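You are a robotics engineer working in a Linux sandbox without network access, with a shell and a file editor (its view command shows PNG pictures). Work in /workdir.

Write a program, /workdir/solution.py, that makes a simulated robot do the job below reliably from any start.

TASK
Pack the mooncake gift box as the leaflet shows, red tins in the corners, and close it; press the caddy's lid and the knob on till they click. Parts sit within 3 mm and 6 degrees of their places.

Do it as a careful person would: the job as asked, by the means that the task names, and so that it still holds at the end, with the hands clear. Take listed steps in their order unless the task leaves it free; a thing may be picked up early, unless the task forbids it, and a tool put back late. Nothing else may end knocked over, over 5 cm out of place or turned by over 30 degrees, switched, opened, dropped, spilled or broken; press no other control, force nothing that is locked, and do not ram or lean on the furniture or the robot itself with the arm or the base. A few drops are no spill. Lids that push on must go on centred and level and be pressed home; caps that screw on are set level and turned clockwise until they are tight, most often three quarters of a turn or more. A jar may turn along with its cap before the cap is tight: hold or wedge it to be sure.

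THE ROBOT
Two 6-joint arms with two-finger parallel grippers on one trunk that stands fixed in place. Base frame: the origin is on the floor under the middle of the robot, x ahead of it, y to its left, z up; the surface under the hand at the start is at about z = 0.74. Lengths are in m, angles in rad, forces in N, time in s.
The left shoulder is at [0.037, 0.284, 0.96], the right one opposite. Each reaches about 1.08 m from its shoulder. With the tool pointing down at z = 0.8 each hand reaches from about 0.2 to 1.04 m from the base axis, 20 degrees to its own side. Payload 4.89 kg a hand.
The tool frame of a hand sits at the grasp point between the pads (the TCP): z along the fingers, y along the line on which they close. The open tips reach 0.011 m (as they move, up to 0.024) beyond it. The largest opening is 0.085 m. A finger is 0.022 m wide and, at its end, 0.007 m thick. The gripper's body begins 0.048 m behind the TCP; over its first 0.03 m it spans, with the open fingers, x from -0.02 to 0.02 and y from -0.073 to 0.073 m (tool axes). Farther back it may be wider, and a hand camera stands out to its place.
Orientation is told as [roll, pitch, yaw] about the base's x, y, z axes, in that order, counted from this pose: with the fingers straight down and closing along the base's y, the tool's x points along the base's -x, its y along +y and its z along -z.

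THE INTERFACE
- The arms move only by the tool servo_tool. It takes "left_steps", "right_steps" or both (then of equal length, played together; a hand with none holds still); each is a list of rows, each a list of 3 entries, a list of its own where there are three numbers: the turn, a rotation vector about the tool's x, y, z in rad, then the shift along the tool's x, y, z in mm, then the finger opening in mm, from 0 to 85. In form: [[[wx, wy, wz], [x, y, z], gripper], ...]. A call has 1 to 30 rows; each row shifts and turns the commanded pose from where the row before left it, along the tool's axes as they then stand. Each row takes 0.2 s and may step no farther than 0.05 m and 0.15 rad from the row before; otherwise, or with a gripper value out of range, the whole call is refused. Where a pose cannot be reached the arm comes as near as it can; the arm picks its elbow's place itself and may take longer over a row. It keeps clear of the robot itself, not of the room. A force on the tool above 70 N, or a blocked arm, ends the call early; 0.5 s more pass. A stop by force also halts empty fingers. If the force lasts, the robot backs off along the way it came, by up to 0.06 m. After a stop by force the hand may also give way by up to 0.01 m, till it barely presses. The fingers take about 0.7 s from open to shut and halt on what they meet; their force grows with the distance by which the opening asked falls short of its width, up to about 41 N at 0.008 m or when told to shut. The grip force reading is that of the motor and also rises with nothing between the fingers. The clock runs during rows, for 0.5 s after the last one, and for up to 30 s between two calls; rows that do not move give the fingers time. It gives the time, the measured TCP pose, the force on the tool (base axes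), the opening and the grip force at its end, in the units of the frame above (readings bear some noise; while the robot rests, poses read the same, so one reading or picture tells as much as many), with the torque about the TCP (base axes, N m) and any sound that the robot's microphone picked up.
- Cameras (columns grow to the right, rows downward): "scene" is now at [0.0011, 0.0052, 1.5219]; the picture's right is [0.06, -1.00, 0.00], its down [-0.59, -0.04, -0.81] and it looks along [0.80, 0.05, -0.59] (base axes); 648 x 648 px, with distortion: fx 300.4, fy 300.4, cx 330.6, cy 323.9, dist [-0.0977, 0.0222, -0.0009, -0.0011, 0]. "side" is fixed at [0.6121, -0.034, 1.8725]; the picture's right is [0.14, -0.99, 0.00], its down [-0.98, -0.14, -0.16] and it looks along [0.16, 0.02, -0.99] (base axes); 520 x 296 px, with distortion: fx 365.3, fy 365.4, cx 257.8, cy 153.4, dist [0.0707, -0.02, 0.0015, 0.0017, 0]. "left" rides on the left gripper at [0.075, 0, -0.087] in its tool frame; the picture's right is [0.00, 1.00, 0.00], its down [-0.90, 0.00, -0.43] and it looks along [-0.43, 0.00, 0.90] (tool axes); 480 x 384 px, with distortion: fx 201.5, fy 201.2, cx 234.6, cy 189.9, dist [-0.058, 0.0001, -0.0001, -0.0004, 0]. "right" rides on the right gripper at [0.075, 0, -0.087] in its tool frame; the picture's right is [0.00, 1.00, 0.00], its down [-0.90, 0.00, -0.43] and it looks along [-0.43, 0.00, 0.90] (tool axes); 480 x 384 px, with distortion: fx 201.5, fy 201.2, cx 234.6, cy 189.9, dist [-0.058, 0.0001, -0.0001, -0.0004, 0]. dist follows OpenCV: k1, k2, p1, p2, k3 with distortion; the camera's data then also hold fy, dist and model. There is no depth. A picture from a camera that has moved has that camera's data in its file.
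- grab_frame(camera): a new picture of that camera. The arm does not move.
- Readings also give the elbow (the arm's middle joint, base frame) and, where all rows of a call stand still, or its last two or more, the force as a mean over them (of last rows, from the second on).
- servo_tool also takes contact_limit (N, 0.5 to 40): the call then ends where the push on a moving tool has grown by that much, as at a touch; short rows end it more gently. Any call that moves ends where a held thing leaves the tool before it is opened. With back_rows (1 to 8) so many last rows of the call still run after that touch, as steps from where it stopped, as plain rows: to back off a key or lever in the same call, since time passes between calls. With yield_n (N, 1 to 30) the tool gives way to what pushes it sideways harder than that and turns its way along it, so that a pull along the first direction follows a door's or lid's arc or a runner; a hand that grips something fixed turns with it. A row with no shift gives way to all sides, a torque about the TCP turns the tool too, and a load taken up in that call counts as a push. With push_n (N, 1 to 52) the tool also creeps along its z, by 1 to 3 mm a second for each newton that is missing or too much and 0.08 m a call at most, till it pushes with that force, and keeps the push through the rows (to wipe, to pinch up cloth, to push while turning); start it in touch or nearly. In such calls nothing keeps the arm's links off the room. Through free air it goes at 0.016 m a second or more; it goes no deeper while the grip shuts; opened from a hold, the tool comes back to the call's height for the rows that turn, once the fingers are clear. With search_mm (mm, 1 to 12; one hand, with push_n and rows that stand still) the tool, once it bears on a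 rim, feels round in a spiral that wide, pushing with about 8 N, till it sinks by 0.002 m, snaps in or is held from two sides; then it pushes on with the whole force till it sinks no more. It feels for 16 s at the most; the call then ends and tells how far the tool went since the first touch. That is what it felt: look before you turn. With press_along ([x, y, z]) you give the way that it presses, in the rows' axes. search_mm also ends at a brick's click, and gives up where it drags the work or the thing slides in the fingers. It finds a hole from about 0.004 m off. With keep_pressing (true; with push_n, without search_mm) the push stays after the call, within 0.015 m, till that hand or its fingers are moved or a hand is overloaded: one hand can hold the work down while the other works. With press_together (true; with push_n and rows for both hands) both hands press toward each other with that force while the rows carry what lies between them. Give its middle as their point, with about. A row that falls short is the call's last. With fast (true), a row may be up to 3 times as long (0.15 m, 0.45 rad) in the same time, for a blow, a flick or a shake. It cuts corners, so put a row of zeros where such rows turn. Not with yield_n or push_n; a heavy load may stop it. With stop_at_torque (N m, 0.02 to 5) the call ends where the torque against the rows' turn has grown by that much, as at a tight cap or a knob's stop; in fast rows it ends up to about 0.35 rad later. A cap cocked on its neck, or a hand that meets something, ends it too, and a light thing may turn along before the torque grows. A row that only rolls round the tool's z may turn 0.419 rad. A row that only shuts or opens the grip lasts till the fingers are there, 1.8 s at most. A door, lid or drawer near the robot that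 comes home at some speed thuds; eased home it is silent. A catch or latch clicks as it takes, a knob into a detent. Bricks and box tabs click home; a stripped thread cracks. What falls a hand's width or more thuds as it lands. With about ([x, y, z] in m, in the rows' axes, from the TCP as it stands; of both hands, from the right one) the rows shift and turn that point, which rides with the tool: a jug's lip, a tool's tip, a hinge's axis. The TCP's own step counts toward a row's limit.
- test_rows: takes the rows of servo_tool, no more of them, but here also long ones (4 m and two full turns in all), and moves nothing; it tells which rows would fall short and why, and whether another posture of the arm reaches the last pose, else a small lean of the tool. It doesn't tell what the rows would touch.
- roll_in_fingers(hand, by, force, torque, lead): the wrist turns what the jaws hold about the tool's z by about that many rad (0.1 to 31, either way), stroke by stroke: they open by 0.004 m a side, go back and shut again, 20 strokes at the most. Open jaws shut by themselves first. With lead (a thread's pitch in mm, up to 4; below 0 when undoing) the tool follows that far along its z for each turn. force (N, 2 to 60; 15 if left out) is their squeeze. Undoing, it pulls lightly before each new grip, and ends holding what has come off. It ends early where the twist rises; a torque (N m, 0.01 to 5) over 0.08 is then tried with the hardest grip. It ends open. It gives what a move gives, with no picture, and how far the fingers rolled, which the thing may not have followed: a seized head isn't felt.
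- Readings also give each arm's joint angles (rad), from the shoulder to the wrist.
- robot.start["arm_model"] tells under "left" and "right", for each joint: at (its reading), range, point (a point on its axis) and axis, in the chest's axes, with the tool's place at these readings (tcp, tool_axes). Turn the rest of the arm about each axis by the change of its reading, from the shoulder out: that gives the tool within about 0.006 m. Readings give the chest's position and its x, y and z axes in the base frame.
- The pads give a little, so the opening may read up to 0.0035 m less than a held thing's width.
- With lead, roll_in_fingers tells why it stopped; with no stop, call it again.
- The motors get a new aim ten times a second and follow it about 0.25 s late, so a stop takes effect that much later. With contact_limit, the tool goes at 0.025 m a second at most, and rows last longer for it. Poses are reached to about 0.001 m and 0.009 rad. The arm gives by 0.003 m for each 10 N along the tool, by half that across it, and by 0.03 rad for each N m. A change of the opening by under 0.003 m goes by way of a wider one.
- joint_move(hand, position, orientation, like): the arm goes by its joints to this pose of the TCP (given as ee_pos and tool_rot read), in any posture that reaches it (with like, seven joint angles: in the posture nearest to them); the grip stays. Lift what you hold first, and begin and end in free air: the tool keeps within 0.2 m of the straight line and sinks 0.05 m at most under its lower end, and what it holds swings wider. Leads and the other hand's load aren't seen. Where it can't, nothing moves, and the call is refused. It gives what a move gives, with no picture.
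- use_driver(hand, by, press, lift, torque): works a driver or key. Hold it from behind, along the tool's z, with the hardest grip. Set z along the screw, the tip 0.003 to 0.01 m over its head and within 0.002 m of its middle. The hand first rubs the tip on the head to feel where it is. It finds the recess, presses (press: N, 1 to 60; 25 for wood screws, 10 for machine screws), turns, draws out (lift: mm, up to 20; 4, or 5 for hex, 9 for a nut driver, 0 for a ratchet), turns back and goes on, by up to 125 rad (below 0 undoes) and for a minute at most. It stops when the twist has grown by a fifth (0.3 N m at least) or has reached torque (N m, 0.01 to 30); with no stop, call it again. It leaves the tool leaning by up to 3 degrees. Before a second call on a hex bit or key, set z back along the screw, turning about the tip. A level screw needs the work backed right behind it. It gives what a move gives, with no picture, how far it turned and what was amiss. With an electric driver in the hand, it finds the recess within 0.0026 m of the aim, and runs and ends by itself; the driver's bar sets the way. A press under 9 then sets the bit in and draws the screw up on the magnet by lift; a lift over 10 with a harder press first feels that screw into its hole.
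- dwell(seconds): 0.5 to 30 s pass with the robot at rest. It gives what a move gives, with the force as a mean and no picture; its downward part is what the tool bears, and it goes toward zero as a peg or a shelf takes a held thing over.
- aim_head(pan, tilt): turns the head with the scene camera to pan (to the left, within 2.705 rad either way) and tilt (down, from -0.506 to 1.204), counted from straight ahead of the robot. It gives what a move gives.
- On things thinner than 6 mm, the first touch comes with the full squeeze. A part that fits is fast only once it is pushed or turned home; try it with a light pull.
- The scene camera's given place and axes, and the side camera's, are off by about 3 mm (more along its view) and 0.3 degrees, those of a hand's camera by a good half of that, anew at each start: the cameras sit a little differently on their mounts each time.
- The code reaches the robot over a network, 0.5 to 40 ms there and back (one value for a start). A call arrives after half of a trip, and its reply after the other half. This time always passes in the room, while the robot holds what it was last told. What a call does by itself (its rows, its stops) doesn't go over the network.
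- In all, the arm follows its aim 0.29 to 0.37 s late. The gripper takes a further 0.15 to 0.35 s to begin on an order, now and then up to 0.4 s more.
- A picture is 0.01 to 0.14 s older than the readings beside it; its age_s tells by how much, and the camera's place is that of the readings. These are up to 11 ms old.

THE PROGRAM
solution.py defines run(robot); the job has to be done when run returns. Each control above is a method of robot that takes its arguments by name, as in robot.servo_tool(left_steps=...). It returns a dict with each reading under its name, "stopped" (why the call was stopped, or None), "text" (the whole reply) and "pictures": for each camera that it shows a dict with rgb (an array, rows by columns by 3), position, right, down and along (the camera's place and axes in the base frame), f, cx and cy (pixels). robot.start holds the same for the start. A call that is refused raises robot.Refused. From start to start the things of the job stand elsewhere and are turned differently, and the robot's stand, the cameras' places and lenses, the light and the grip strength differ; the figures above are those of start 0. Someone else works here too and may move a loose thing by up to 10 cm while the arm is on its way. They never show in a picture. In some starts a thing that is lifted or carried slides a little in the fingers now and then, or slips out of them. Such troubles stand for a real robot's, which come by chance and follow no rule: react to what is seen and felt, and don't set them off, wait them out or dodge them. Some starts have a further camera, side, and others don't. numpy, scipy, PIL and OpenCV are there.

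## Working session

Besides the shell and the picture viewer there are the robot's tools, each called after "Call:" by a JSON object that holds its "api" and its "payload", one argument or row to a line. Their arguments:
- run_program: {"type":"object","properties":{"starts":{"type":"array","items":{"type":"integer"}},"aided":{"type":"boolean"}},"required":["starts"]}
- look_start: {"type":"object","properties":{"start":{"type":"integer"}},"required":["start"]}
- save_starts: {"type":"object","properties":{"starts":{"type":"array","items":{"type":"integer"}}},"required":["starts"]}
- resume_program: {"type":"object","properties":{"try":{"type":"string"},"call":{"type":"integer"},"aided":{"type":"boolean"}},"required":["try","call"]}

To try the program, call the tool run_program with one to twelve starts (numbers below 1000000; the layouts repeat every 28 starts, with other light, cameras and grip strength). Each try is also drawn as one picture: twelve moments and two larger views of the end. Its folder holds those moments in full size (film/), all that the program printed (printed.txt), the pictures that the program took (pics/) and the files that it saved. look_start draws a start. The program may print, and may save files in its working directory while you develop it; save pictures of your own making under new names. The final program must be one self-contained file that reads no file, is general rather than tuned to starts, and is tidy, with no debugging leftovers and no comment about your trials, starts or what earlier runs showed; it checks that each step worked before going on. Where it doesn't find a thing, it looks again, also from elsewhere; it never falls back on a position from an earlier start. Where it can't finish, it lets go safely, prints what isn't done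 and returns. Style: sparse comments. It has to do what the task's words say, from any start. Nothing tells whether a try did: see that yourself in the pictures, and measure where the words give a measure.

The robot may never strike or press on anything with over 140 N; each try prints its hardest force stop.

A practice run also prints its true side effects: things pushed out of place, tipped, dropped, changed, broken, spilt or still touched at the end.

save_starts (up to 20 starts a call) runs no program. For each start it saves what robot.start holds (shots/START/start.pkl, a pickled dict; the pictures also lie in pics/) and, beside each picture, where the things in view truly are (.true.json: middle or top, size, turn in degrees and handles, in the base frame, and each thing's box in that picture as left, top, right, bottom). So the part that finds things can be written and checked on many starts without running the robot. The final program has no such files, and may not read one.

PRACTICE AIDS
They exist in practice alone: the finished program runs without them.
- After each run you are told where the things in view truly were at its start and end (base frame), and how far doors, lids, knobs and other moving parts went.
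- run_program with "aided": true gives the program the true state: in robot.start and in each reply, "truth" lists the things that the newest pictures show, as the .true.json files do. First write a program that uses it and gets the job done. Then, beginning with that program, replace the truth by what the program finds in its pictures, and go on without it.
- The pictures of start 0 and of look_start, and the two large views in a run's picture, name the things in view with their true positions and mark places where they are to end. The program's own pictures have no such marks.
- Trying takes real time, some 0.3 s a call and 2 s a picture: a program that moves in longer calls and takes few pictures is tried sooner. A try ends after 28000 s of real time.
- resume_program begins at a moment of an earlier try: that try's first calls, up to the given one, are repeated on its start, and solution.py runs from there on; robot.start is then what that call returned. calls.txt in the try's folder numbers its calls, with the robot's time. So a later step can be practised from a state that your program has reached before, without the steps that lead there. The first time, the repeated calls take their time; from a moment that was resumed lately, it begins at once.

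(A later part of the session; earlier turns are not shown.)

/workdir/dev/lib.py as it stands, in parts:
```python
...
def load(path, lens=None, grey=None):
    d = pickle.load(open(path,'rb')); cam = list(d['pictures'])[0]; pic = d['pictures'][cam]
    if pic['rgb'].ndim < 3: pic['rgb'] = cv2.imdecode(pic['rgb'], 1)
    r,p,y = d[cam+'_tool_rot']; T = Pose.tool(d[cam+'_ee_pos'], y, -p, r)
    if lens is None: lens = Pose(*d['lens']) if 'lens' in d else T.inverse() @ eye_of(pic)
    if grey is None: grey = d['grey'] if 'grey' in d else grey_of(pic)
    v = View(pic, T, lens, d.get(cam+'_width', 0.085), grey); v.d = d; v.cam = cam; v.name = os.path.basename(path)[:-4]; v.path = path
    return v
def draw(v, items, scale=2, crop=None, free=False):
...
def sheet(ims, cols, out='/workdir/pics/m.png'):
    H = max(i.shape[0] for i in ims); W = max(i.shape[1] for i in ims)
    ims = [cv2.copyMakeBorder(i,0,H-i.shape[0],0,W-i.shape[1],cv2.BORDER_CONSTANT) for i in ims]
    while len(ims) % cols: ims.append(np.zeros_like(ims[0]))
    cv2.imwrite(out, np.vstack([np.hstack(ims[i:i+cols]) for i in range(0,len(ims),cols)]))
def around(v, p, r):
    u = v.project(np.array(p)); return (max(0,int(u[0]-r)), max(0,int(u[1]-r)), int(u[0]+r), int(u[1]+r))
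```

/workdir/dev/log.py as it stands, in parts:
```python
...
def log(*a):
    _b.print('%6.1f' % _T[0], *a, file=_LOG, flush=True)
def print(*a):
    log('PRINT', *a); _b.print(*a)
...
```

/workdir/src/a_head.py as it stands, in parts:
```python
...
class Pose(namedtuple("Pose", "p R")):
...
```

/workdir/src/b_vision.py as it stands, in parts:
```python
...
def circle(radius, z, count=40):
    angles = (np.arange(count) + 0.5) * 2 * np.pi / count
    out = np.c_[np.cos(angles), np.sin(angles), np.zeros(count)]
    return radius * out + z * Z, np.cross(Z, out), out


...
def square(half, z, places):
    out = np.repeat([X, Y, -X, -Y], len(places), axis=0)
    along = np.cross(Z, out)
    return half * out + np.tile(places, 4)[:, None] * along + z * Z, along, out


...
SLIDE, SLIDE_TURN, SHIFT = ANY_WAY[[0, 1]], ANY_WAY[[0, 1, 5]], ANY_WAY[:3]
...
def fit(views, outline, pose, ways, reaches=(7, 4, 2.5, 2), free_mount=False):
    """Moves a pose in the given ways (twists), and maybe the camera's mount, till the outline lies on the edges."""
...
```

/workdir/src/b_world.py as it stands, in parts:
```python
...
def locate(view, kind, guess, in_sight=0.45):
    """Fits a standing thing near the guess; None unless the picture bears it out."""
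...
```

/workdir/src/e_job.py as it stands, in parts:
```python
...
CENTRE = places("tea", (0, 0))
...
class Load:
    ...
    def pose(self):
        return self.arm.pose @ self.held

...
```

```bash
cd /workdir && sed -n 330,600p src/e_job.py; cat dev/log.py; cat dev/lib.py; cat dev/sum.py; cat dev/mk.sh
```

```text
        cost, angle = best_turn(load.arm, load.kind, base.pose @ seat, load.grip, 0.0035, self.others())
        if cost == np.inf:
            raise Setback(f"the {NAMES[load.kind]} can't be brought to its place in this grip")
        return spun(seat, angle)

    def aim(self, base_kind, seat):
        """Carries the load to over its base and looks there; returns the seat in the load's best turn."""
        load = self.load
        for _ in range(3):
            self.find_missing()
            base = self.one(base_kind)
            expected, turned_seat = base.pose, self.seat_for_load(base, seat)
            over = Pose(expected.p, expected.R @ turned_seat.R) @ Pose.flat(0.02 * (load.kind == "card") * X)
            self.look(load.arm, raised(load.kind, over, CARRY + 0.02 * (base_kind != "box")) @ load.grip.pose, base)
            if base in self.table.things and apart(base.pose.p, expected.p) < 0.015:
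                return self.one(base_kind).pose @ turned_seat
        raise Setback(f"the {NAMES[base_kind]} has moved")


class Packer(Worker):
    """Does the leaflet's steps."""

    def __init__(self, robot):
        super().__init__(robot)
        self.unchecked = []

    # ---- dividers

    def next_divider(self, slots_up):
        cards = self.table.all("card")
        middle = Pose.flat(np.mean([card.pose.p for card in cards], axis=0), cards[0].pose.yaw)
        if not self.table.all("rack"):
            self.table.add(Thing("rack", middle))
        if not slots_up:
            return min(cards, key=lambda card: card.pose.p[0])
        arm = min(self.arms, key=lambda arm: apart(arm.base, middle.p))
        view = self.look(arm, Pose.tool(middle.p + 0.16 * Z, wrap(middle.yaw, np.pi)))
        return max(cards, key=lambda card: np.mean(notches(view, card.pose) or [0]))

    def take_up_divider(self, card, slot):
        """Picks up a fallen divider; one that lies flat is taken by its edges and passed to the other hand."""
        box = self.one("box")
        if slot not in SLOTS[:2]:
            card.pose = flipped("card", card.pose)
        plan = self.plan(card, box, slot.seat)
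        if plan:
            return self.pick(card, plan)
        found = plan_handover(self.arms, card.pose, box.pose @ slot.seat, self.others(card))
        if found is None:
            self.table.remove(card)
            self.lose("card", card.pose.p)
            raise Setback("can't get hold of the divider")
        giving, taking, meeting = found
        giver, taker = giving.arm, taking.arm
        self.pick(card, giving)
        self.travel(giver, self.load.tool_for(meeting))
        taker.parked, taker.opening = False, taking.grip.width + 2 * taking.grip.room
        site = spun(self.load.pose, taking.first_turn)
        self.move(taker, hover(site @ taking.grip.pose))
        load = self.grasp("card", site, taking)
        giver.grip(giving.grip.width + 0.014)
        self.load = load
        load.source = self.table.all("rack")[0].pose
        self.move(giver, giver.pose.shifted(-0.08 * giver.pose.R[:, 2]), stride=0.02)

    def level_divider(self, seat):
        """Presses a divider on one of the box's walls, which sets it straight in the fingers."""
        load, middle = self.load, seat.local(self.one("box").pose.p)[1]
        walls = [seat @ Pose.flat([0, middle + side * WALL, BOX_RIM - BOX_FLOOR]) for side in (1, -1)]
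        self.lower(min(walls, key=lambda wall: load.arm.stretch(load.tool_for(wall))), 0.025, 9, beyond=0.008)
        load.held = load.arm.pose.inverse() @ Pose.flat([*load.pose.p[:2], TABLE + BOX_RIM], load.pose.yaw)

    def rock_in(self, seat):
        """Enters one end of a divider, slides it to the wall and lowers the other end; returns whether both are in."""
        load, corner = self.load, -CARD[0] * X
        arm = load.arm
        path = [seat @ Pose(corner + [along, 0, height], turn(-pitch * Y)) @ Pose.flat(-corner)
                for pitch, along, height in ROCKING]
        if self.lower(path[0], 0.012, 3, beyond=0.0) > 0.003:
            return False
        arm.settle(load.tool_for(path[0]))
        stopped = arm.play(arm.rows([load.tool_for(pose) for pose in path[1:]], 0.002, 0.02), contact_limit=14)
        arm.play(arm.still(4))
        self.check_hold()
        return not stopped and abs(arm.torque @ seat.R[:, 1]) < 0.12 and arm.force[2] < 2.5

    def tamp(self, arm, seat):
        """Presses a divider home with a fingertip; returns how far it still stands over its seat."""
        arm.opening = 0.0
        edge = Pose(seat.at(0.0035 * Y), arm.pose.R)
        goal = resting_on(edge, 0.0, seat.p[2] + CARD[2])
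        self.move(arm, goal.shifted(0.045 * Z), rest=6)
        arm.feel(-0.05 * Z, 9)
        left = arm.pose.p[2] - goal.p[2]
        self.rise(arm)
        return left

    def insert_divider(self, slot):
        fallen = [card for card in self.table.all("card") if not card.stands]
        if fallen:
            self.take_up_divider(fallen[0], slot)
        else:
            self.bring(self.next_divider(slot in SLOTS[:2]), "box", slot.seat)
        load = self.load
        for attempt in range(5):
            if fallen or attempt:
                self.level_divider(self.aim("box", slot.seat))
            seat = self.aim("box", slot.seat)
            if self.rock_in(seat):
                break
        else:
            raise Setback("the divider doesn't go in")
        load.arm.feel(-0.026 * Z, 7)
        left = load.pose.p[2] - seat.p[2]
        self.release(load)
        if abs(left) > 0.0015 and self.tamp(load.arm, seat) > 0.0025:
            self.lose("card", seat.p)
            raise Setback("the divider doesn't go all the way in")
        self.unchecked = [slot]

    # ---- tins

    def pack(self, place):
        kind, box = place.kind, self.one("box")
        cells, parts = [cell for cell in PLACES if cell.kind == kind and cell.name not in self.done], self.table.all(kind)
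        plans = [[self.plan(part, box, cell.seat) for part in parts] for cell in cells]
        choice = linear_sum_assignment([[plan.cost ** 2 if plan else 9.0 for plan in row] for row in plans])[1][0]
        self.bring(parts[choice], "box", place.seat)
        load, seat = self.load, self.aim("box", place.seat)
        seat = tool_at(kind, seat.shifted(0.001 * Z), load.grip) @ load.held
        left = self.lower(seat, TABLE + 0.057 - seat.p[2], 5, beyond=0.0)
        if left > 0.009:
            raise Setback(f"the {NAMES[kind]} doesn't go in")
        load.arm.settle(load.tool_for(seat.shifted(max(left, 0.0) * Z)))
        self.release(load)
        self.unchecked = [place]

    def centre(self, kind, pose, seat):
        """Shifts a packed tin to the middle of its cell."""
        things = [thing for thing in self.others() if thing.kind == "box" or apart(thing.pose.p, seat.p) > 0.01]
        plan = plan_move(self.arms, kind, pose, pose, things)
        if plan:
            site = spun(pose, plan.first_turn)
            self.travel(plan.arm, hover(tool_at(kind, site, plan.grip)))
            load = self.grasp(kind, site, plan)
            plan.arm.settle(plan.arm.pose.shifted(seat.p - load.pose.p + 0.001 * Z))
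            self.release(load)

    def check_packed(self):
        """Looks whether the parts sit in their places, and centres the tins that stand aside."""
        unseen = []
        for yaw in (0.0, 1.0, -1.0, 0.5, -0.5):
            self.find_missing()
            box = self.one("box")
            arm = min(self.arms, key=lambda arm: arm.parked)
            view = self.look(arm, Pose.tool(box.pose.p + 0.18 * Z, arm.bearing(box.pose.p) + yaw, 0.15), box)
            for place in list(self.unchecked) if box in self.table.things else []:
                seat = self.one("box").pose @ place.seat
                pose = sits(view, place.kind, seat)
                if pose is None:
                    unseen.append(place.name)
                elif apart(pose.p, seat.p) > 0.0019:
                    self.centre(place.kind, pose, seat)
                else:
                    self.unchecked.remove(place)
                if unseen.count(place.name) > 2:
                    self.unchecked.remove(place)
                    self.done -= {place.name, "last check"}
                    self.lose(place.kind, seat.p)
                    raise Setback(f"the {NAMES[place.kind]} isn't in its place")
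            if not self.unchecked:
                return
        raise Setback("a part doesn't sit in the middle of its place")

    def check_all(self):
        self.unchecked = CELLS + CENTRE

    # ---- lids

    def press_on(self, kind, base_kind, height):
        seat = Pose.flat(height * Z)
        self.bring(self.one(kind), base_kind, seat)
        load, seat = self.load, self.aim(base_kind, seat)
        arm = load.arm
        arm.grip(0.0)
        self.lower(seat, 0.02, 3)
        for limit in (10, 16, 22):
            if not arm.clicked:
                arm.feel((seat.p[2] - load.pose.p[2] - 0.008) * Z, limit, stride=0.002)
        if not arm.clicked:
            raise Setback(f"the {NAMES[kind]} doesn't click")
        self.release(load)

    def close_caddy(self):
        self.press_on("cap", "caddy", CAP_SEAT)
        caddy = self.one("caddy")
        self.table.remove(caddy)
        self.table.add(Thing("tea", caddy.pose))

    def close_box(self):
        seat = Pose.flat(LID_SEAT * Z)
        self.bring(self.one("lid"), "box", seat)
        load = self.load
        seat = self.one("box").pose @ self.seat_for_load(self.one("box"), seat)
        self.view_from(load.arm, load.tool_for(raised("lid", seat)))
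        if abs(self.lower(seat, 0.055, 6, beyond=0.006)) > 0.003:
            self.done.discard("last check")
            raise Setback("the lid doesn't go on")
        self.release(load)
        view = self.view_from(load.arm, load.arm.pose.shifted(0.06 * Z))
        found = locate(view, "lid", seat)
        if found is None or apart(found.pose.p, seat.p) > 0.005:
            self.done.discard("last check")
            self.lose("lid", seat.p)
            raise Setback("the lid isn't on the box")

    # ---- the whole

    def tidy_up(self):
        if self.load:
            self.put_back()
        self.find_missing()
        for _ in range(3):
            for thing in [thing for thing in self.table.things if not thing.stands and thing.kind not in ("card", "rack")]:
                self.relocate(thing, thing.pose.p)
                self.find_missing()
        if self.unchecked:
            self.check_packed()

    def work(self):
        steps = [(f"{arm.hand} camera", self.calibrate, arm) for arm in self.arms]
        steps += [(slot.name, self.insert_divider, slot) for slot in SLOTS]
        steps += [(cell.name, self.pack, cell) for cell in CELLS]
        steps += [("caddy's lid", self.close_caddy), (CENTRE[0].name, self.pack, CENTRE[0]),
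                  ("knob", self.press_on, "knob", "lid", LID_TOP), ("last check", self.check_all), ("box lid", self.close_box)]
        furthest = setbacks = 0
        while len(self.done) < len(steps) and setbacks < 7:
            try:
                self.tidy_up()
                name, step, *args = next(step for step in steps if step[0] not in self.done)
                step(*args)
                self.done.add(name)
            except Setback as setback:
                print(f"Setback: {setback}.")
                setbacks += 1
            if len(self.done) > furthest:
                furthest, setbacks = len(self.done), 0
        self.finish()
        left = [step[0] for step in steps if step[0] not in self.done]
        print(f"Not done: {', '.join(left)}." if left else "The box is packed and closed.")

    def finish(self):
        with contextlib.suppress(Setback):
            if self.load:
                self.put_back()
        for arm in self.arms:
            with contextlib.suppress(Setback):
                self.park(arm)


def run(robot):
    Packer(robot).work()


# ======== development logging (not part of the final program)
import pickle as _pk, builtins as _b, time as _time
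np.set_printoptions(suppress=True, linewidth=200, precision=4)
_LOG = open('log.txt', 'w'); _N = [0]; _T = [0.0]
def log(*a):
    _b.print('%6.1f' % _T[0], *a, file=_LOG, flush=True)
def print(*a):
    log('PRINT', *a); _b.print(*a)
def _mm(v): return np.round(np.asarray(v) * 1000, 1).tolist()
def _wrap(cls, name, after=None, before=None):
    old = getattr(cls, name)
    def new(self, *a, **k):
        pre = before(self, *a, **k) if before else None
        r = old(self, *a, **k)
        if after: after(self, r, pre, *a, **k)
        return r
    setattr(cls, name, new)
def _played(arm, r, pre, rows, **k):
    _T[0] = arm.reply['time_s']
    heard = [l for l in arm.reply['text'].splitlines() if l.startswith('heard')]
    if (r and 'as much as was asked' not in r) or heard: log('  !!', arm.hand, r and r[:160], heard, 'at', _mm(arm.pose.p), 'w', arm.width)
_wrap(Arm, 'play', _played)
def _snapped(arm, v, pre):
    _N[0] += 1; v.n = _N[0]
    pic = dict(v.picture); pic['rgb'] = cv2.imencode('.png', pic['rgb'])[1]
    d = {k: x for k, x in arm.reply.items() if k.startswith(arm.hand)}
    _pk.dump({**d, 'pictures': {arm.hand: pic}, 'lens': tuple(arm.lens), 'grey': arm.grey, 'things': [(t.kind, *t.pose) for t in _P[0].table.things], 'packed': [(t.kind, *t.pose) for t in _P[0].contents()], 'load': _P[0].load and (_P[0].load.kind, *_P[0].load.held)}, open('v%03d.pkl' % _N[0], 'wb'))
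_wrap(Arm, 'snap', _snapped)
_P = []
_wrap(Packer, '__init__', lambda s, *a: _P.append(s))
_wrap(Arm, 'feel', lambda a, r, pre, by, limit, *x, **k: log('   feel', limit, 'asked', _mm(by[2]), 'went', _mm(a.pose.p - pre), r, 'F', a.force.tolist(), 'T', a.reply[a.hand + '_ft_torque']), lambda a, *x, **k: a.pose.p)
_wrap(Arm, 'grip', lambda a, r, pre, o: log('   grip', _mm(o), '->', _mm(r), a.reply[a.hand + '_grip_force']))
def _meas(s, f, pre, view):
    d = pre.inverse() @ (view.tool.inverse() @ f.pose)
    log('   inhand v%03d' % view.n, s.load.kind, 'd', _mm(d.p), 'rot', _mm(rotvec(d.R)), 'sup %.2f seen %.2f' % (f.support, f.seen), 'w', _mm(s.load.arm.width))
_wrap(Worker, 'measure_load', _meas, lambda s, v: s.load.held)
def _upd(t, r, pre, view, wanted, packed):
    old, p0 = pre
    if wanted is not None:
        log('   see v%03d' % view.n, wanted.kind, _mm(wanted.pose.p[:2]), 'd', _mm((wanted.pose.p - p0.p)[:2]), 'dyaw', _mm(wanted.pose.yaw - p0.yaw), '' if wanted in t.things else 'LOST')
    for x in old:
        if x not in t.things: log('   GONE v%03d' % view.n, x.kind, _mm(x.pose.p[:2]))
    for x in t.things:
        if x not in old: log('   NEW v%03d' % view.n, x.kind, _mm(x.pose.p[:2]), round(x.pose.yaw, 2))
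_wrap(Table, 'update', _upd, lambda t, v, w, p: (list(t.things), w and w.pose))
_wrap(Worker, 'survey', lambda s, *a: log('survey to v%03d' % _N[0], [(t.kind, *np.round(t.pose.p[:2], 2).tolist()) for t in s.table.things]))
_wrap(Worker, 'pick', None, lambda s, t, p: log(' pick', t.kind, p.arm.hand, 'tilt %.1f cost %.2f' % (p.grip.pose.angles[1], p.cost), 'grip', _mm(p.grip.pose.p), _mm(p.grip.width)))
_wrap(Worker, 'lower', lambda s, r, pre, seat, *a, **k: log('   lower left', _mm(r), 'off', _mm(seat.local(s.load.pose.p)[:2]), 'rot', _mm(rotvec(seat.R.T @ s.load.pose.R))) if s.load else None)
for _n in 'calibrate insert_divider pack press_on check_all close_box'.split():
    _wrap(Packer, _n, None, lambda s, *a, _n=_n: log('STEP', _n, [getattr(x, 'name', x) for x in a if isinstance(x, (str, Place))]))
for _n in 'shift_box relocate put_back take_up_divider level_divider'.split():
    _wrap(Packer, _n, None, lambda s, *a, _n=_n: log('  DO', _n))
_wrap(Packer, 'put_down', lambda s, r, pre, sites: log('  DID put_down', _mm(sites[0].p), 'lean %.2f' % sites[0].lean))
_wrap(Packer, 'centre', None, lambda s, k, p, seat: log('  DO centre', k, _mm(p.p - seat.p)))
_wrap(Packer, 'tamp', lambda s, r, *a: log('  DID tamp', _mm(r)))
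_wrap(Packer, 'rock_in', lambda s, r, pre, seat: log('   rock', r, _mm(seat.local(s.load.pose.p)), 'yaw', _mm(wrap(s.load.pose.yaw - seat.yaw)), 'F', s.load.arm.force, 'T %.2f' % (s.load.arm.torque @ seat.R[:, 1])))
_sits, _fallen = sits, find_fallen
def sits(view, kind, seat):
    p = _sits(view, kind, seat)
    log('   check v%03d' % _N[0], kind, 'BAD' if p is None else _mm((p.p - seat.p)[:2]))
    return p
def find_fallen(views, kind, known, near):
    p = _fallen(views, kind, known, near)
    _pk.dump((kind, [v.n for v in views], [(t.kind, *t.pose) for t in known], near), open('f%03d.pkl' % _N[0], 'wb'))
    log('  FALLEN v%03d' % _N[0], kind, 'near', _mm(near), p and ('at', _mm(middle_of(kind, p)), 'axis', np.round(p.R[:, 2], 2).tolist()))
    return p
import sys, pickle, glob, os, json
os.environ['OMP_NUM_THREADS']='1'
import numpy as np
np.set_printoptions(suppress=True, linewidth=200, precision=4)
_src = ''.join(open(f).read() for f in sorted(glob.glob('/workdir/src/*.py')))
exec(compile(_src, 'sol', 'exec'))
def load(path, lens=None, grey=None):
    d = pickle.load(open(path,'rb')); cam = list(d['pictures'])[0]; pic = d['pictures'][cam]
    if pic['rgb'].ndim < 3: pic['rgb'] = cv2.imdecode(pic['rgb'], 1)
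    r,p,y = d[cam+'_tool_rot']; T = Pose.tool(d[cam+'_ee_pos'], y, -p, r)
    if lens is None: lens = Pose(*d['lens']) if 'lens' in d else T.inverse() @ eye_of(pic)
    if grey is None: grey = d['grey'] if 'grey' in d else grey_of(pic)
    v = View(pic, T, lens, d.get(cam+'_width', 0.085), grey); v.d = d; v.cam = cam; v.name = os.path.basename(path)[:-4]; v.path = path
    return v
def draw(v, items, scale=2, crop=None, free=False):
    im = v.picture['rgb'][..., ::-1].copy()
    if free: im[v.free == 0] = im[v.free == 0]//2 + np.array([60,0,60],np.uint8)
    im = cv2.resize(im, None, fx=scale, fy=scale, interpolation=cv2.INTER_CUBIC)
    for outline, pose in items:
        if isinstance(outline, str): outline = KINDS[outline].outline
        for colour, P, T, I in outline(pose.local(v.eye.p)):
            if len(P):
                for u in v.project(pose.at(P)):
                    cv2.circle(im, tuple(np.round(((u+0.5)*scale-0.5)*8).astype(int)), 8, (255,255,0), -1, cv2.LINE_AA, 3)
    if crop: im = im[int(crop[1]*scale):int(crop[3]*scale), int(crop[0]*scale):int(crop[2]*scale)]
    return im
def sheet(ims, cols, out='/workdir/pics/m.png'):
    H = max(i.shape[0] for i in ims); W = max(i.shape[1] for i in ims)
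    ims = [cv2.copyMakeBorder(i,0,H-i.shape[0],0,W-i.shape[1],cv2.BORDER_CONSTANT) for i in ims]
    while len(ims) % cols: ims.append(np.zeros_like(ims[0]))
    cv2.imwrite(out, np.vstack([np.hstack(ims[i:i+cols]) for i in range(0,len(ims),cols)]))
def around(v, p, r):
    u = v.project(np.array(p)); return (max(0,int(u[0]-r)), max(0,int(u[1]-r)), int(u[0]+r), int(u[1]+r))
import sys, re, glob, ast
for d in sorted(sum([glob.glob('/workdir/runs/%s*' % a) for a in sys.argv[1:]], [])):
    print('==', d.split('/')[-1]); step = ''; final = []; n = 0; shown = False
    for l in open(d + '/log.txt'):
        l = l.rstrip(); t, r = l[:6].strip(), l[6:].strip(); show = False
        if r.startswith('STEP'): step = r[5:]; n += 1; shown = False; continue
        if r.startswith('pick'): step = step.split(' | ')[0] + ' | ' + r[5:r.index('cost')]; continue
        v = [ast.literal_eval(x) for x in re.findall(r'\[[-0-9., ]+\]', r) if ',' in x]
        if r.startswith('inhand'):
            sup = float(re.search(r'sup (\S+)', r).group(1))
            show = sup < 0.8 or (' knob ' not in r and (max(map(abs, v[0])) > 1.7 or max(map(abs, v[1])) > 25))
        elif r.startswith('see'): show = 'LOST' in r or max(map(abs, v[1])) > 4
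        elif r.startswith('!!'): show = 'as much as was asked' not in r or 'snap' not in r; r = r[:90] + ' .. ' + r[r.rindex('['  , 0, r.rindex(' at ')):] if len(r) > 150 else r
        elif r.startswith('rock'): show = 'False' in r
        elif r.startswith('seated'): show = abs(v[0][2]) > 1.2
        elif r.startswith('lower'): show = max(map(abs, v[0])) > 2.8 or (abs(float(r.split()[2])) > 3.5 and 'knob' not in step)
        elif r.startswith('check'):
            show = 'BAD' in r
            if step.startswith('check_all') and not show: final.append(round((v[0][0] ** 2 + v[0][1] ** 2) ** .5, 1))
        elif r.startswith('survey'): show = n > 0; r = r[:14]
        elif r.split()[0] in ('feel', 'grip', 'order'): pass
        else: show = True
        if show:
            if not shown: print(' #%d' % n, step); shown = True
            print('   ', t, r[:170])
    print('   final', final)
cd /workdir; cat src/*.py dev/log.py > solution.py; python -m py_compile solution.py; date
```

```bash
cd /workdir && ls runs | tail -15 && grep -h "check v.* tea" runs/019_*/log.txt | head -50 && grep -c . runs/019_*/log.txt && ls runs/019_start10 | head -20
```

```text
016_start3
016_start5
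017_start3
017_start6
017_start7
018_start0
018_start1
018_start5
018_start6
018_start7
018_start9
019_start10
019_start2
019_start4
019_start8
 660.0    check v077 tea [2.1, 1.9]
 687.3    check v078 tea [1.3, 1.8]
 711.6    check v079 tea [-0.4, -2.0]
 729.6    check v080 tea [1.9, 0.2]
 745.8    check v081 tea BAD
 748.0    check v082 tea [0.9, -0.4]
 784.8    check v086 tea [0.7, -0.2]
 715.4    check v078 tea [2.4, -1.2]
 731.9    check v079 tea [0.8, 1.3]
 761.5    check v083 tea [1.1, -1.1]
 750.8    check v087 tea [1.2, 0.7]
 785.7    check v091 tea BAD
 788.8    check v092 tea BAD
 793.5    check v093 tea BAD
 910.5    check v111 tea BAD
 913.6    check v112 tea [-0.8, 1.9]
 931.4    check v113 tea [1.0, -2.1]
 950.2    check v114 tea [1.1, 0.9]
 952.5    check v115 tea BAD
 955.6    check v116 tea [-0.0, 1.4]
 666.4    check v077 tea [2.6, -1.2]
 691.0    check v078 tea BAD
 695.7    check v079 tea BAD
 699.5    check v080 tea BAD
 805.1    check v092 tea [-1.3, -1.2]
 862.2    check v096 tea [1.5, -2.3]
 889.5    check v097 tea BAD
 894.2    check v098 tea BAD
 898.0    check v099 tea BAD
 999.4    check v111 tea [1.4, 1.1]
1027.2    check v112 tea [1.9, 1.3]
1046.9    check v113 tea [2.7, 1.7]
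1067.6    check v114 tea [0.3, -2.7]
1096.9    check v115 tea BAD
1100.0    check v116 tea BAD
1102.2    check v117 tea BAD
1105.3    check v118 tea BAD
1109.9    check v119 tea [1.1, 0.9]
runs/019_start10/log.txt:257
runs/019_start2/log.txt:241
runs/019_start4/log.txt:304
runs/019_start8/log.txt:348
calls.txt
film
film.png
log.txt
pics
printed.txt
solution.py
v001.pkl
v002.pkl
v003.pkl
v004.pkl
v005.pkl
v006.pkl
v007.pkl
v008.pkl
v009.pkl
v010.pkl
v011.pkl
v012.pkl
v013.pkl
```

```bash
cd /workdir && cat > dev/t1.py <<'E'
exec(open('/workdir/dev/lib.py').read())
ims=[]
for run,ns in (('019_start10',(77,81,82)),('019_start4',(87,91,111)),('019_start8',(77,78,115))):
    for n in ns:
        v=load('runs/%s/v%03d.pkl'%(run,n))
        box=[Pose(p,R) for k,p,R in v.d['things'] if k=='box'][0]
        seat=box@CENTRE[0].seat
        ims.append(draw(v,[],scale=5,crop=around(v,seat.p+0.044*Z,40)))
sheet(ims,3)
E
python dev/t1.py
```

```text
(no output)
```

View /workdir/pics/m.png

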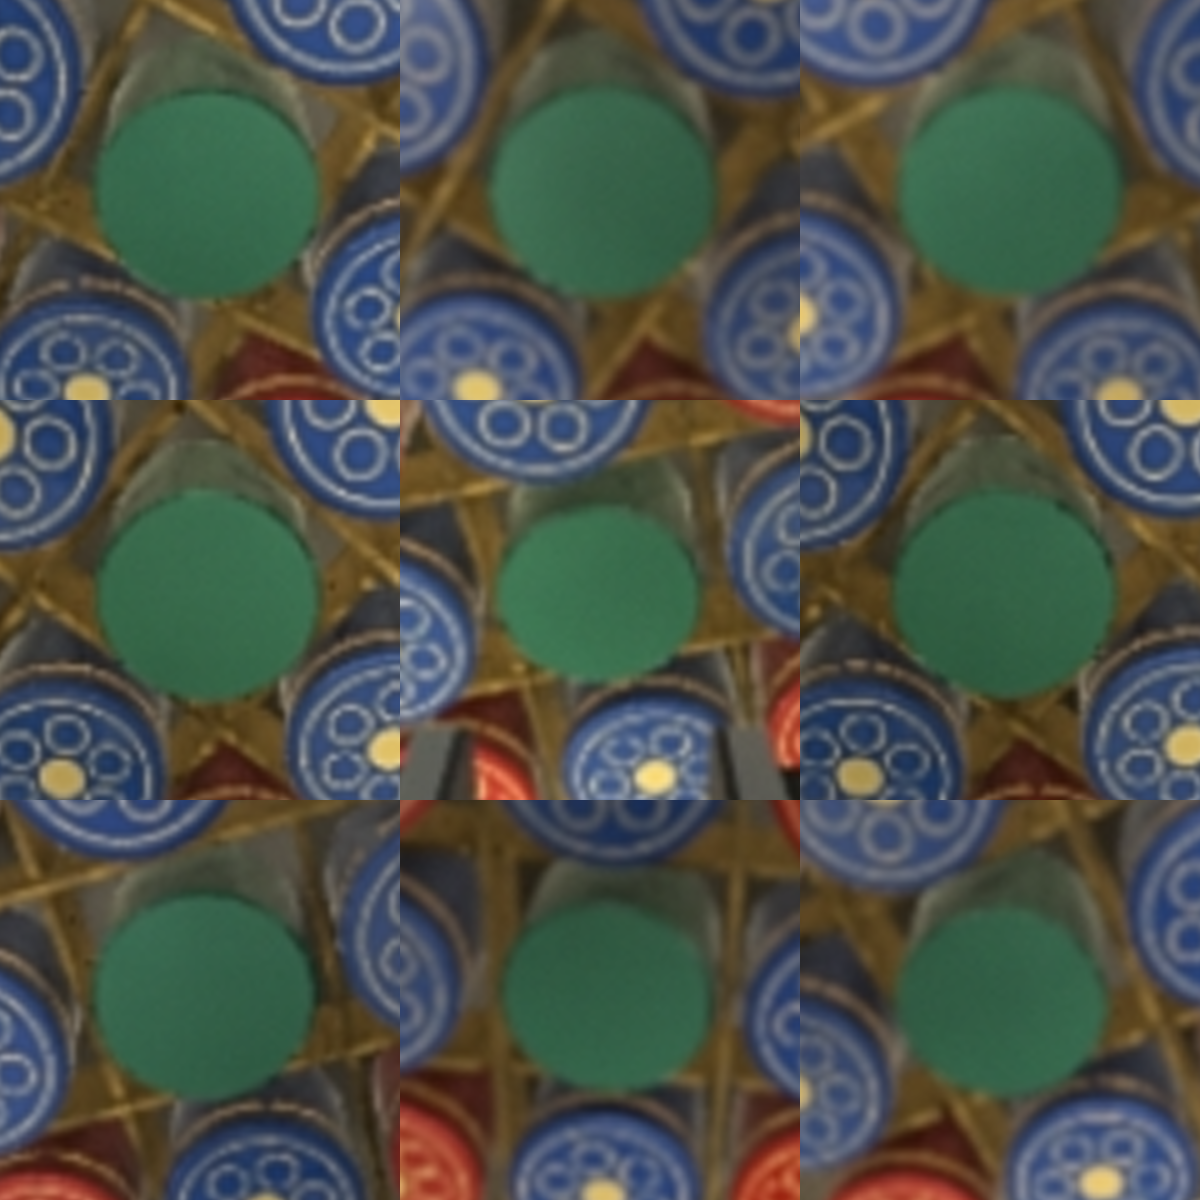

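```bash
cd /workdir && cat > dev/t1.py <<'E'
exec(open('/workdir/dev/lib.py').read())
import re
def disc(colour, r, z):
    P,A,O = circle(r,z)
    return lambda eye: [(colour,P,A,-O)]
for run in ('019_start10','019_start2','019_start4','019_start8'):
    print(run)
    ns=[(int(m.group(1)),m.group(2)) for m in re.finditer(r'check v(\d+) tea (.*)', open('runs/%s/log.txt'%run).read())]
    for n,old in ns:
        v=load('runs/%s/v%03d.pkl'%(run,n))
        box=[Pose(p,R) for k,p,R in v.d['things'] if k=='box'][0]
        box=locate(v,'box',box,0.25).pose
        seat=box@CENTRE[0].seat
        out=[]
        for r,z in ((0.0233,0.044),(0.024,0.0436),(0.0244,0.0432)):
            f=fit([v],disc('green',r,z),seat,SLIDE,(5,3,2))
            out.append('%s %.2f %.2f'%(np.round((f.pose.p-seat.p)[:2]*1000,1),f.support,f.seen))
        f=fit([v],disc('green',0.024,0.0436),seat,SHIFT,(5,3,2))
        print(n,old.ljust(14),' | '.join(out), 'z', round((f.pose.p-seat.p)[2]*1000,1))
E
python dev/t1.py; ls runs/019_start10/ | grep -v '^v'; cat runs/019_start10/printed.txt | tail -20
```

```text
019_start10
77 [2.1, 1.9]     [-2.  -0.1] 0.57 1.00 | [-1.1  0.3] 0.95 1.00 | [-0.6  0.3] 0.97 1.00 z 4.2
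78 [1.3, 1.8]     [-2.9 -0. ] 0.55 1.00 | [-1.9 -0.2] 0.85 1.00 | [-1.6  0.1] 0.88 1.00 z 3.0
79 [-0.4, -2.0]   [0.5 2.2] 0.42 1.00 | [-0.2  1.4] 0.65 1.00 | [-0.4  0.8] 0.75 1.00 z 7.6
80 [1.9, 0.2]     [-2.5  0.3] 0.57 1.00 | [-1.5  0.4] 0.93 1.00 | [-1.2  0.4] 0.95 1.00 z 3.2
81 BAD            [-1.6  3.1] 0.62 1.00 | [-1.7  2.2] 0.88 1.00 | [-1.7  1.6] 0.95 1.00 z 4.0
82 [0.9, -0.4]    [-3.3  1.5] 0.45 1.00 | [-2.3  1.2] 0.90 1.00 | [-1.9  1.1] 0.97 1.00 z 3.8
86 [0.7, -0.2]    [-3.4  1.2] 0.53 1.00 | [-2.4  1.3] 0.95 1.00 | [-2.   1.2] 0.97 1.00 z 3.7
019_start2
78 [2.4, -1.2]    [-1.6  0.1] 0.55 1.00 | [-0.7  0.1] 0.85 1.00 | [-0.2 -0.1] 0.90 1.00 z 4.6
79 [0.8, 1.3]     [-1.7 -1.8] 0.53 1.00 | [-1.8 -0.7] 0.90 1.00 | [-1.5 -0.3] 0.90 1.00 z 5.1
83 [1.1, -1.1]    [-3.1  0.7] 0.57 1.00 | [-2.4  0.5] 0.82 1.00 | [-2.   0.3] 0.93 1.00 z 4.2
019_start4
87 [1.2, 0.7]     [-1.9 -1. ] 0.47 1.00 | [-1.3  0. ] 0.72 1.00 | [-0.9 -0.1] 0.88 1.00 z 5.9
91 BAD            [-1.8 -0.4] 0.57 1.00 | [-1.2  0.5] 0.72 1.00 | [-1.3  0.4] 0.72 1.00 z 3.9
92 BAD            [-2.   0.9] 0.47 1.00 | [-2.1 -0.1] 0.78 1.00 | [-1.6 -0.1] 0.78 1.00 z 3.2
93 BAD            [0.4 1.2] 0.53 1.00 | [-1.3  1.8] 0.65 1.00 | [-1.2  1.2] 0.65 1.00 z 6.2
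111 BAD            [-2.5  0.6] 0.55 1.00 | [-1.8 -0.2] 0.85 1.00 | [-1.4 -0.3] 0.97 1.00 z 4.3
112 [-0.8, 1.9]    [ 0.  -1.5] 0.55 1.00 | [-0.7 -0.5] 0.75 1.00 | [-1.  -0.2] 0.80 1.00 z 6.1
113 [1.0, -2.1]    [-2.   1.1] 0.62 1.00 | [-1.8  0.2] 0.85 1.00 | [-1.4 -0.2] 0.80 1.00 z 8.1
114 [1.1, 0.9]     [ 0.1 -2.7] 0.70 1.00 | [-0.2 -2. ] 0.75 1.00 | [-0.4 -1.3] 0.90 1.00 z 6.2
115 BAD            [-1.8 -0.2] 0.50 1.00 | [-1.1 -0.7] 0.78 1.00 | [-0.6 -1.1] 0.93 1.00 z 6.0
116 [-0.0, 1.4]    [ 0.6 -2.5] 0.75 1.00 | [ 0.1 -1.7] 0.68 1.00 | [-0.4 -1.2] 0.82 1.00 z 5.9
019_start8
77 [2.6, -1.2]    [-1.4 -0.4] 0.55 1.00 | [-0.6  0.3] 0.72 1.00 | [-0.1  0.3] 0.82 1.00 z 6.0
78 BAD            [ 0.1 -1.5] 0.55 1.00 | [-0.6 -1.1] 0.82 1.00 | [-0.8 -0.8] 0.75 1.00 z 4.4
79 BAD            [-2.9  1.1] 0.62 1.00 | [-2.2  0.7] 0.75 1.00 | [-1.7  0.6] 0.82 1.00 z 3.7
80 BAD            [-0.3 -1.1] 0.62 1.00 | [-0.7 -0.4] 0.88 1.00 | [-0.8  0. ] 0.88 1.00 z 4.1
92 [-1.3, -1.2]   [-2.6 -1.1] 0.65 1.00 | [-1.9 -1.1] 0.97 1.00 | [-1.5 -1.1] 0.97 1.00 z 1.9
96 [1.5, -2.3]    [-2.8 -0.5] 0.47 1.00 | [-1.8 -0.5] 0.75 1.00 | [-1.3 -0.6] 0.82 1.00 z 5.8
97 BAD            [ 1.1 -0.5] 0.57 1.00 | [ 0.4 -0.6] 0.62 1.00 | [-0.  -0.6] 0.70 1.00 z 5.2
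98 BAD            [-2.1  0.9] 0.72 1.00 | [-1.4  0.7] 0.90 1.00 | [-0.8  0.6] 0.90 1.00 z 2.2
99 BAD            [ 0.2 -0.7] 0.62 1.00 | [-0.3 -0.1] 0.80 1.00 | [-0.4 -0.1] 0.82 1.00 z 3.2
111 [1.4, 1.1]     [-3.3 -0.7] 0.60 1.00 | [-2.3 -0.9] 0.97 1.00 | [-2.  -0.8] 0.95 1.00 z 2.7
112 [1.9, 1.3]     [-2.4 -1.4] 0.75 1.00 | [-2.2 -0.9] 0.95 1.00 | [-2.  -0.8] 0.93 1.00 z 2.0
113 [2.7, 1.7]     [-1.5 -0.5] 0.65 1.00 | [-1.1 -0.1] 0.93 1.00 | [-0.6  0.1] 0.97 1.00 z 3.7
114 [0.3, -2.7]    [0.1 2.3] 0.62 1.00 | [-0.2  1.6] 0.80 1.00 | [-0.2  1. ] 0.80 1.00 z 8.8
115 BAD            [ 1.4 -0.2] 0.55 1.00 | [0.8 0.1] 0.85 1.00 | [0.9 0.2] 0.85 1.00 z 3.0
116 BAD            [-1.1  1.2] 0.55 1.00 | [-0.3  0.6] 0.80 1.00 | [0.1 0.5] 0.88 1.00 z 3.9
117 BAD            [-0.9  0.8] 0.55 1.00 | [0.  0.6] 0.80 1.00 | [0.4 0.7] 0.82 1.00 z 3.1
118 BAD            [ 2.1 -0.8] 0.60 1.00 | [ 1.  -0.6] 0.78 1.00 | [ 1.  -0.3] 0.80 1.00 z 3.7
119 [1.1, 0.9]     [-0.6  1.9] 0.53 1.00 | [0.  1.2] 0.88 1.00 | [0.5 1.1] 0.85 1.00 z 2.8
calls.txt
film
film.png
log.txt
pics
printed.txt
solution.py
Setback: a part doesn't sit in the middle of its place.
The box is packed and closed.
```

```bash
cd /workdir && cat > dev/t1.py <<'E'
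exec(open('/workdir/dev/lib.py').read())
def disc(colour, r, z):
    P,A,O = circle(r,z)
    return lambda eye: [(colour,P,A,-O)]
groups=[('019_start4',(87,91,92,93)),('019_start4',(114,115,116)),('019_start8',(78,79,80)),('019_start8',(97,98,99)),('019_start8',(115,116,117,118)),('019_start10',(81,82,86)),('019_start2',(79,83))]
G=[]
for run,ns in groups:
    g=[]
    for n in ns:
        v=load('runs/%s/v%03d.pkl'%(run,n))
        box=[Pose(p,R) for k,p,R in v.d['things'] if k=='box'][0]
        box=locate(v,'box',box,0.25).pose
        g.append((v,box@CENTRE[0].seat))
    G.append(g)
for r in (0.0244,0.0248,0.0252):
  for z in (0.042,0.043,0.044,0.045):
    sp=[];su=[]
    for g in G:
        fs=[fit([v],disc('green',r,z),seat,SLIDE,(5,3,2)) for v,seat in g]
        d=np.array([(f.pose.p-s.p)[:2] for f,(v,s) in zip(fs,g)])*1000
        sp+=list(np.linalg.norm(d-d.mean(0),axis=1)); su+=[f.support for f in fs]
    print(r,z,'spread rms %.2f max %.2f support mean %.2f min %.2f'%(np.sqrt(np.mean(np.square(sp))),max(sp),np.mean(su),min(su)))
E
python dev/t1.py
```

```text
0.0244 0.042 spread rms 0.33 max 0.58 support mean 0.84 min 0.65
0.0244 0.043 spread rms 0.46 max 0.80 support mean 0.85 min 0.65
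0.0244 0.044 spread rms 0.64 max 1.11 support mean 0.84 min 0.62
0.0244 0.045 spread rms 0.83 max 1.45 support mean 0.84 min 0.62
0.0248 0.042 spread rms 0.25 max 0.44 support mean 0.84 min 0.62
0.0248 0.043 spread rms 0.35 max 0.63 support mean 0.83 min 0.65
0.0248 0.044 spread rms 0.51 max 0.90 support mean 0.82 min 0.62
0.0248 0.045 spread rms 0.68 max 1.20 support mean 0.80 min 0.68
0.0252 0.042 spread rms 0.36 max 0.59 support mean 0.79 min 0.68
0.0252 0.043 spread rms 0.32 max 0.59 support mean 0.76 min 0.65
0.0252 0.044 spread rms 0.39 max 0.76 support mean 0.69 min 0.53
0.0252 0.045 spread rms 0.54 max 0.99 support mean 0.64 min 0.50
```

```bash
cd /workdir && cat >> dev/t1.py <<'E'
print()
for mix in ((-0.8,1,-0.3),(-1,1.5,-0.5),(-1.2,1.5,-0.4),(-1.5,2,-0.5),(-1,2,-1)):
  for g in G:
    for v,s in g: v.maps['jade']=v.rgb@np.float32(mix)
  for r,z in ((0.0244,0.042),(0.0244,0.043),(0.0246,0.0425),(0.0244,0.044)):
    sp=[];su=[];last=[]
    for g in G:
        fs=[fit([v],disc('jade',r,z),seat,SLIDE,(5,3,2)) for v,seat in g]
        d=np.array([(f.pose.p-s.p)[:2] for f,(v,s) in zip(fs,g)])*1000
        sp+=list(np.linalg.norm(d-d.mean(0),axis=1)); su+=[f.support for f in fs]; last.append(np.round(d.mean(0),1).tolist())
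    print(mix,r,z,'spread rms %.2f max %.2f support mean %.2f min %.2f'%(np.sqrt(np.mean(np.square(sp))),max(sp),np.mean(su),min(su)),last[1],last[4],last[5],last[6])
E
python dev/t1.py | tail -21
```

```text
(-0.8, 1, -0.3) 0.0244 0.042 spread rms 0.16 max 0.28 support mean 0.99 min 0.95 [-0.2, -0.8] [1.4, 0.7] [-1.2, 0.8] [-1.1, -0.2]
(-0.8, 1, -0.3) 0.0244 0.043 spread rms 0.15 max 0.24 support mean 0.99 min 0.95 [-0.4, -1.1] [1.1, 0.4] [-1.5, 1.1] [-1.5, -0.2]
(-0.8, 1, -0.3) 0.0246 0.0425 spread rms 0.12 max 0.18 support mean 0.99 min 0.95 [-0.3, -0.9] [1.3, 0.5] [-1.3, 0.9] [-1.3, -0.2]
(-0.8, 1, -0.3) 0.0244 0.044 spread rms 0.35 max 0.64 support mean 0.99 min 0.95 [-0.6, -1.4] [0.7, 0.1] [-1.8, 1.3] [-1.8, -0.3]
(-1, 1.5, -0.5) 0.0244 0.042 spread rms 0.23 max 0.41 support mean 1.00 min 0.97 [-0.1, -0.8] [1.5, 0.6] [-1.1, 0.7] [-1.1, -0.3]
(-1, 1.5, -0.5) 0.0244 0.043 spread rms 0.11 max 0.19 support mean 1.00 min 1.00 [-0.4, -1.1] [1.1, 0.3] [-1.4, 1.0] [-1.4, -0.4]
(-1, 1.5, -0.5) 0.0246 0.0425 spread rms 0.16 max 0.28 support mean 1.00 min 0.97 [-0.3, -0.9] [1.3, 0.5] [-1.2, 0.8] [-1.2, -0.3]
(-1, 1.5, -0.5) 0.0244 0.044 spread rms 0.29 max 0.55 support mean 1.00 min 0.97 [-0.6, -1.4] [0.7, 0.0] [-1.7, 1.2] [-1.7, -0.4]
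(-1.2, 1.5, -0.4) 0.0244 0.042 spread rms 0.18 max 0.33 support mean 1.00 min 0.95 [-0.2, -0.8] [1.5, 0.7] [-1.2, 0.8] [-1.1, -0.2]
(-1.2, 1.5, -0.4) 0.0244 0.043 spread rms 0.13 max 0.22 support mean 1.00 min 0.97 [-0.4, -1.1] [1.1, 0.3] [-1.5, 1.0] [-1.4, -0.3]
(-1.2, 1.5, -0.4) 0.0246 0.0425 spread rms 0.12 max 0.19 support mean 1.00 min 0.95 [-0.3, -1.0] [1.3, 0.5] [-1.2, 0.9] [-1.2, -0.2]
(-1.2, 1.5, -0.4) 0.0244 0.044 spread rms 0.32 max 0.61 support mean 1.00 min 0.95 [-0.6, -1.4] [0.7, 0.0] [-1.7, 1.3] [-1.8, -0.3]
(-1.5, 2, -0.5) 0.0244 0.042 spread rms 0.23 max 0.43 support mean 1.00 min 0.97 [-0.1, -0.8] [1.5, 0.6] [-1.1, 0.7] [-1.0, -0.3]
(-1.5, 2, -0.5) 0.0244 0.043 spread rms 0.11 max 0.19 support mean 1.00 min 1.00 [-0.4, -1.1] [1.1, 0.3] [-1.4, 1.0] [-1.4, -0.3]
(-1.5, 2, -0.5) 0.0246 0.0425 spread rms 0.16 max 0.28 support mean 1.00 min 0.97 [-0.3, -0.9] [1.3, 0.5] [-1.2, 0.8] [-1.2, -0.3]
(-1.5, 2, -0.5) 0.0244 0.044 spread rms 0.28 max 0.53 support mean 1.00 min 1.00 [-0.6, -1.4] [0.7, 0.0] [-1.6, 1.2] [-1.7, -0.4]
(-1, 2, -1) 0.0244 0.042 spread rms 0.24 max 0.41 support mean 1.00 min 0.97 [-0.1, -0.8] [1.5, 0.6] [-1.1, 0.7] [-1.1, -0.4]
(-1, 2, -1) 0.0244 0.043 spread rms 0.14 max 0.23 support mean 1.00 min 0.97 [-0.4, -1.1] [1.1, 0.3] [-1.4, 0.9] [-1.4, -0.4]
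(-1, 2, -1) 0.0246 0.0425 spread rms 0.18 max 0.29 support mean 0.99 min 0.95 [-0.2, -1.0] [1.3, 0.5] [-1.2, 0.8] [-1.2, -0.4]
(-1, 2, -1) 0.0244 0.044 spread rms 0.30 max 0.55 support mean 1.00 min 0.95 [-0.6, -1.4] [0.7, 0.0] [-1.7, 1.2] [-1.7, -0.4]
```

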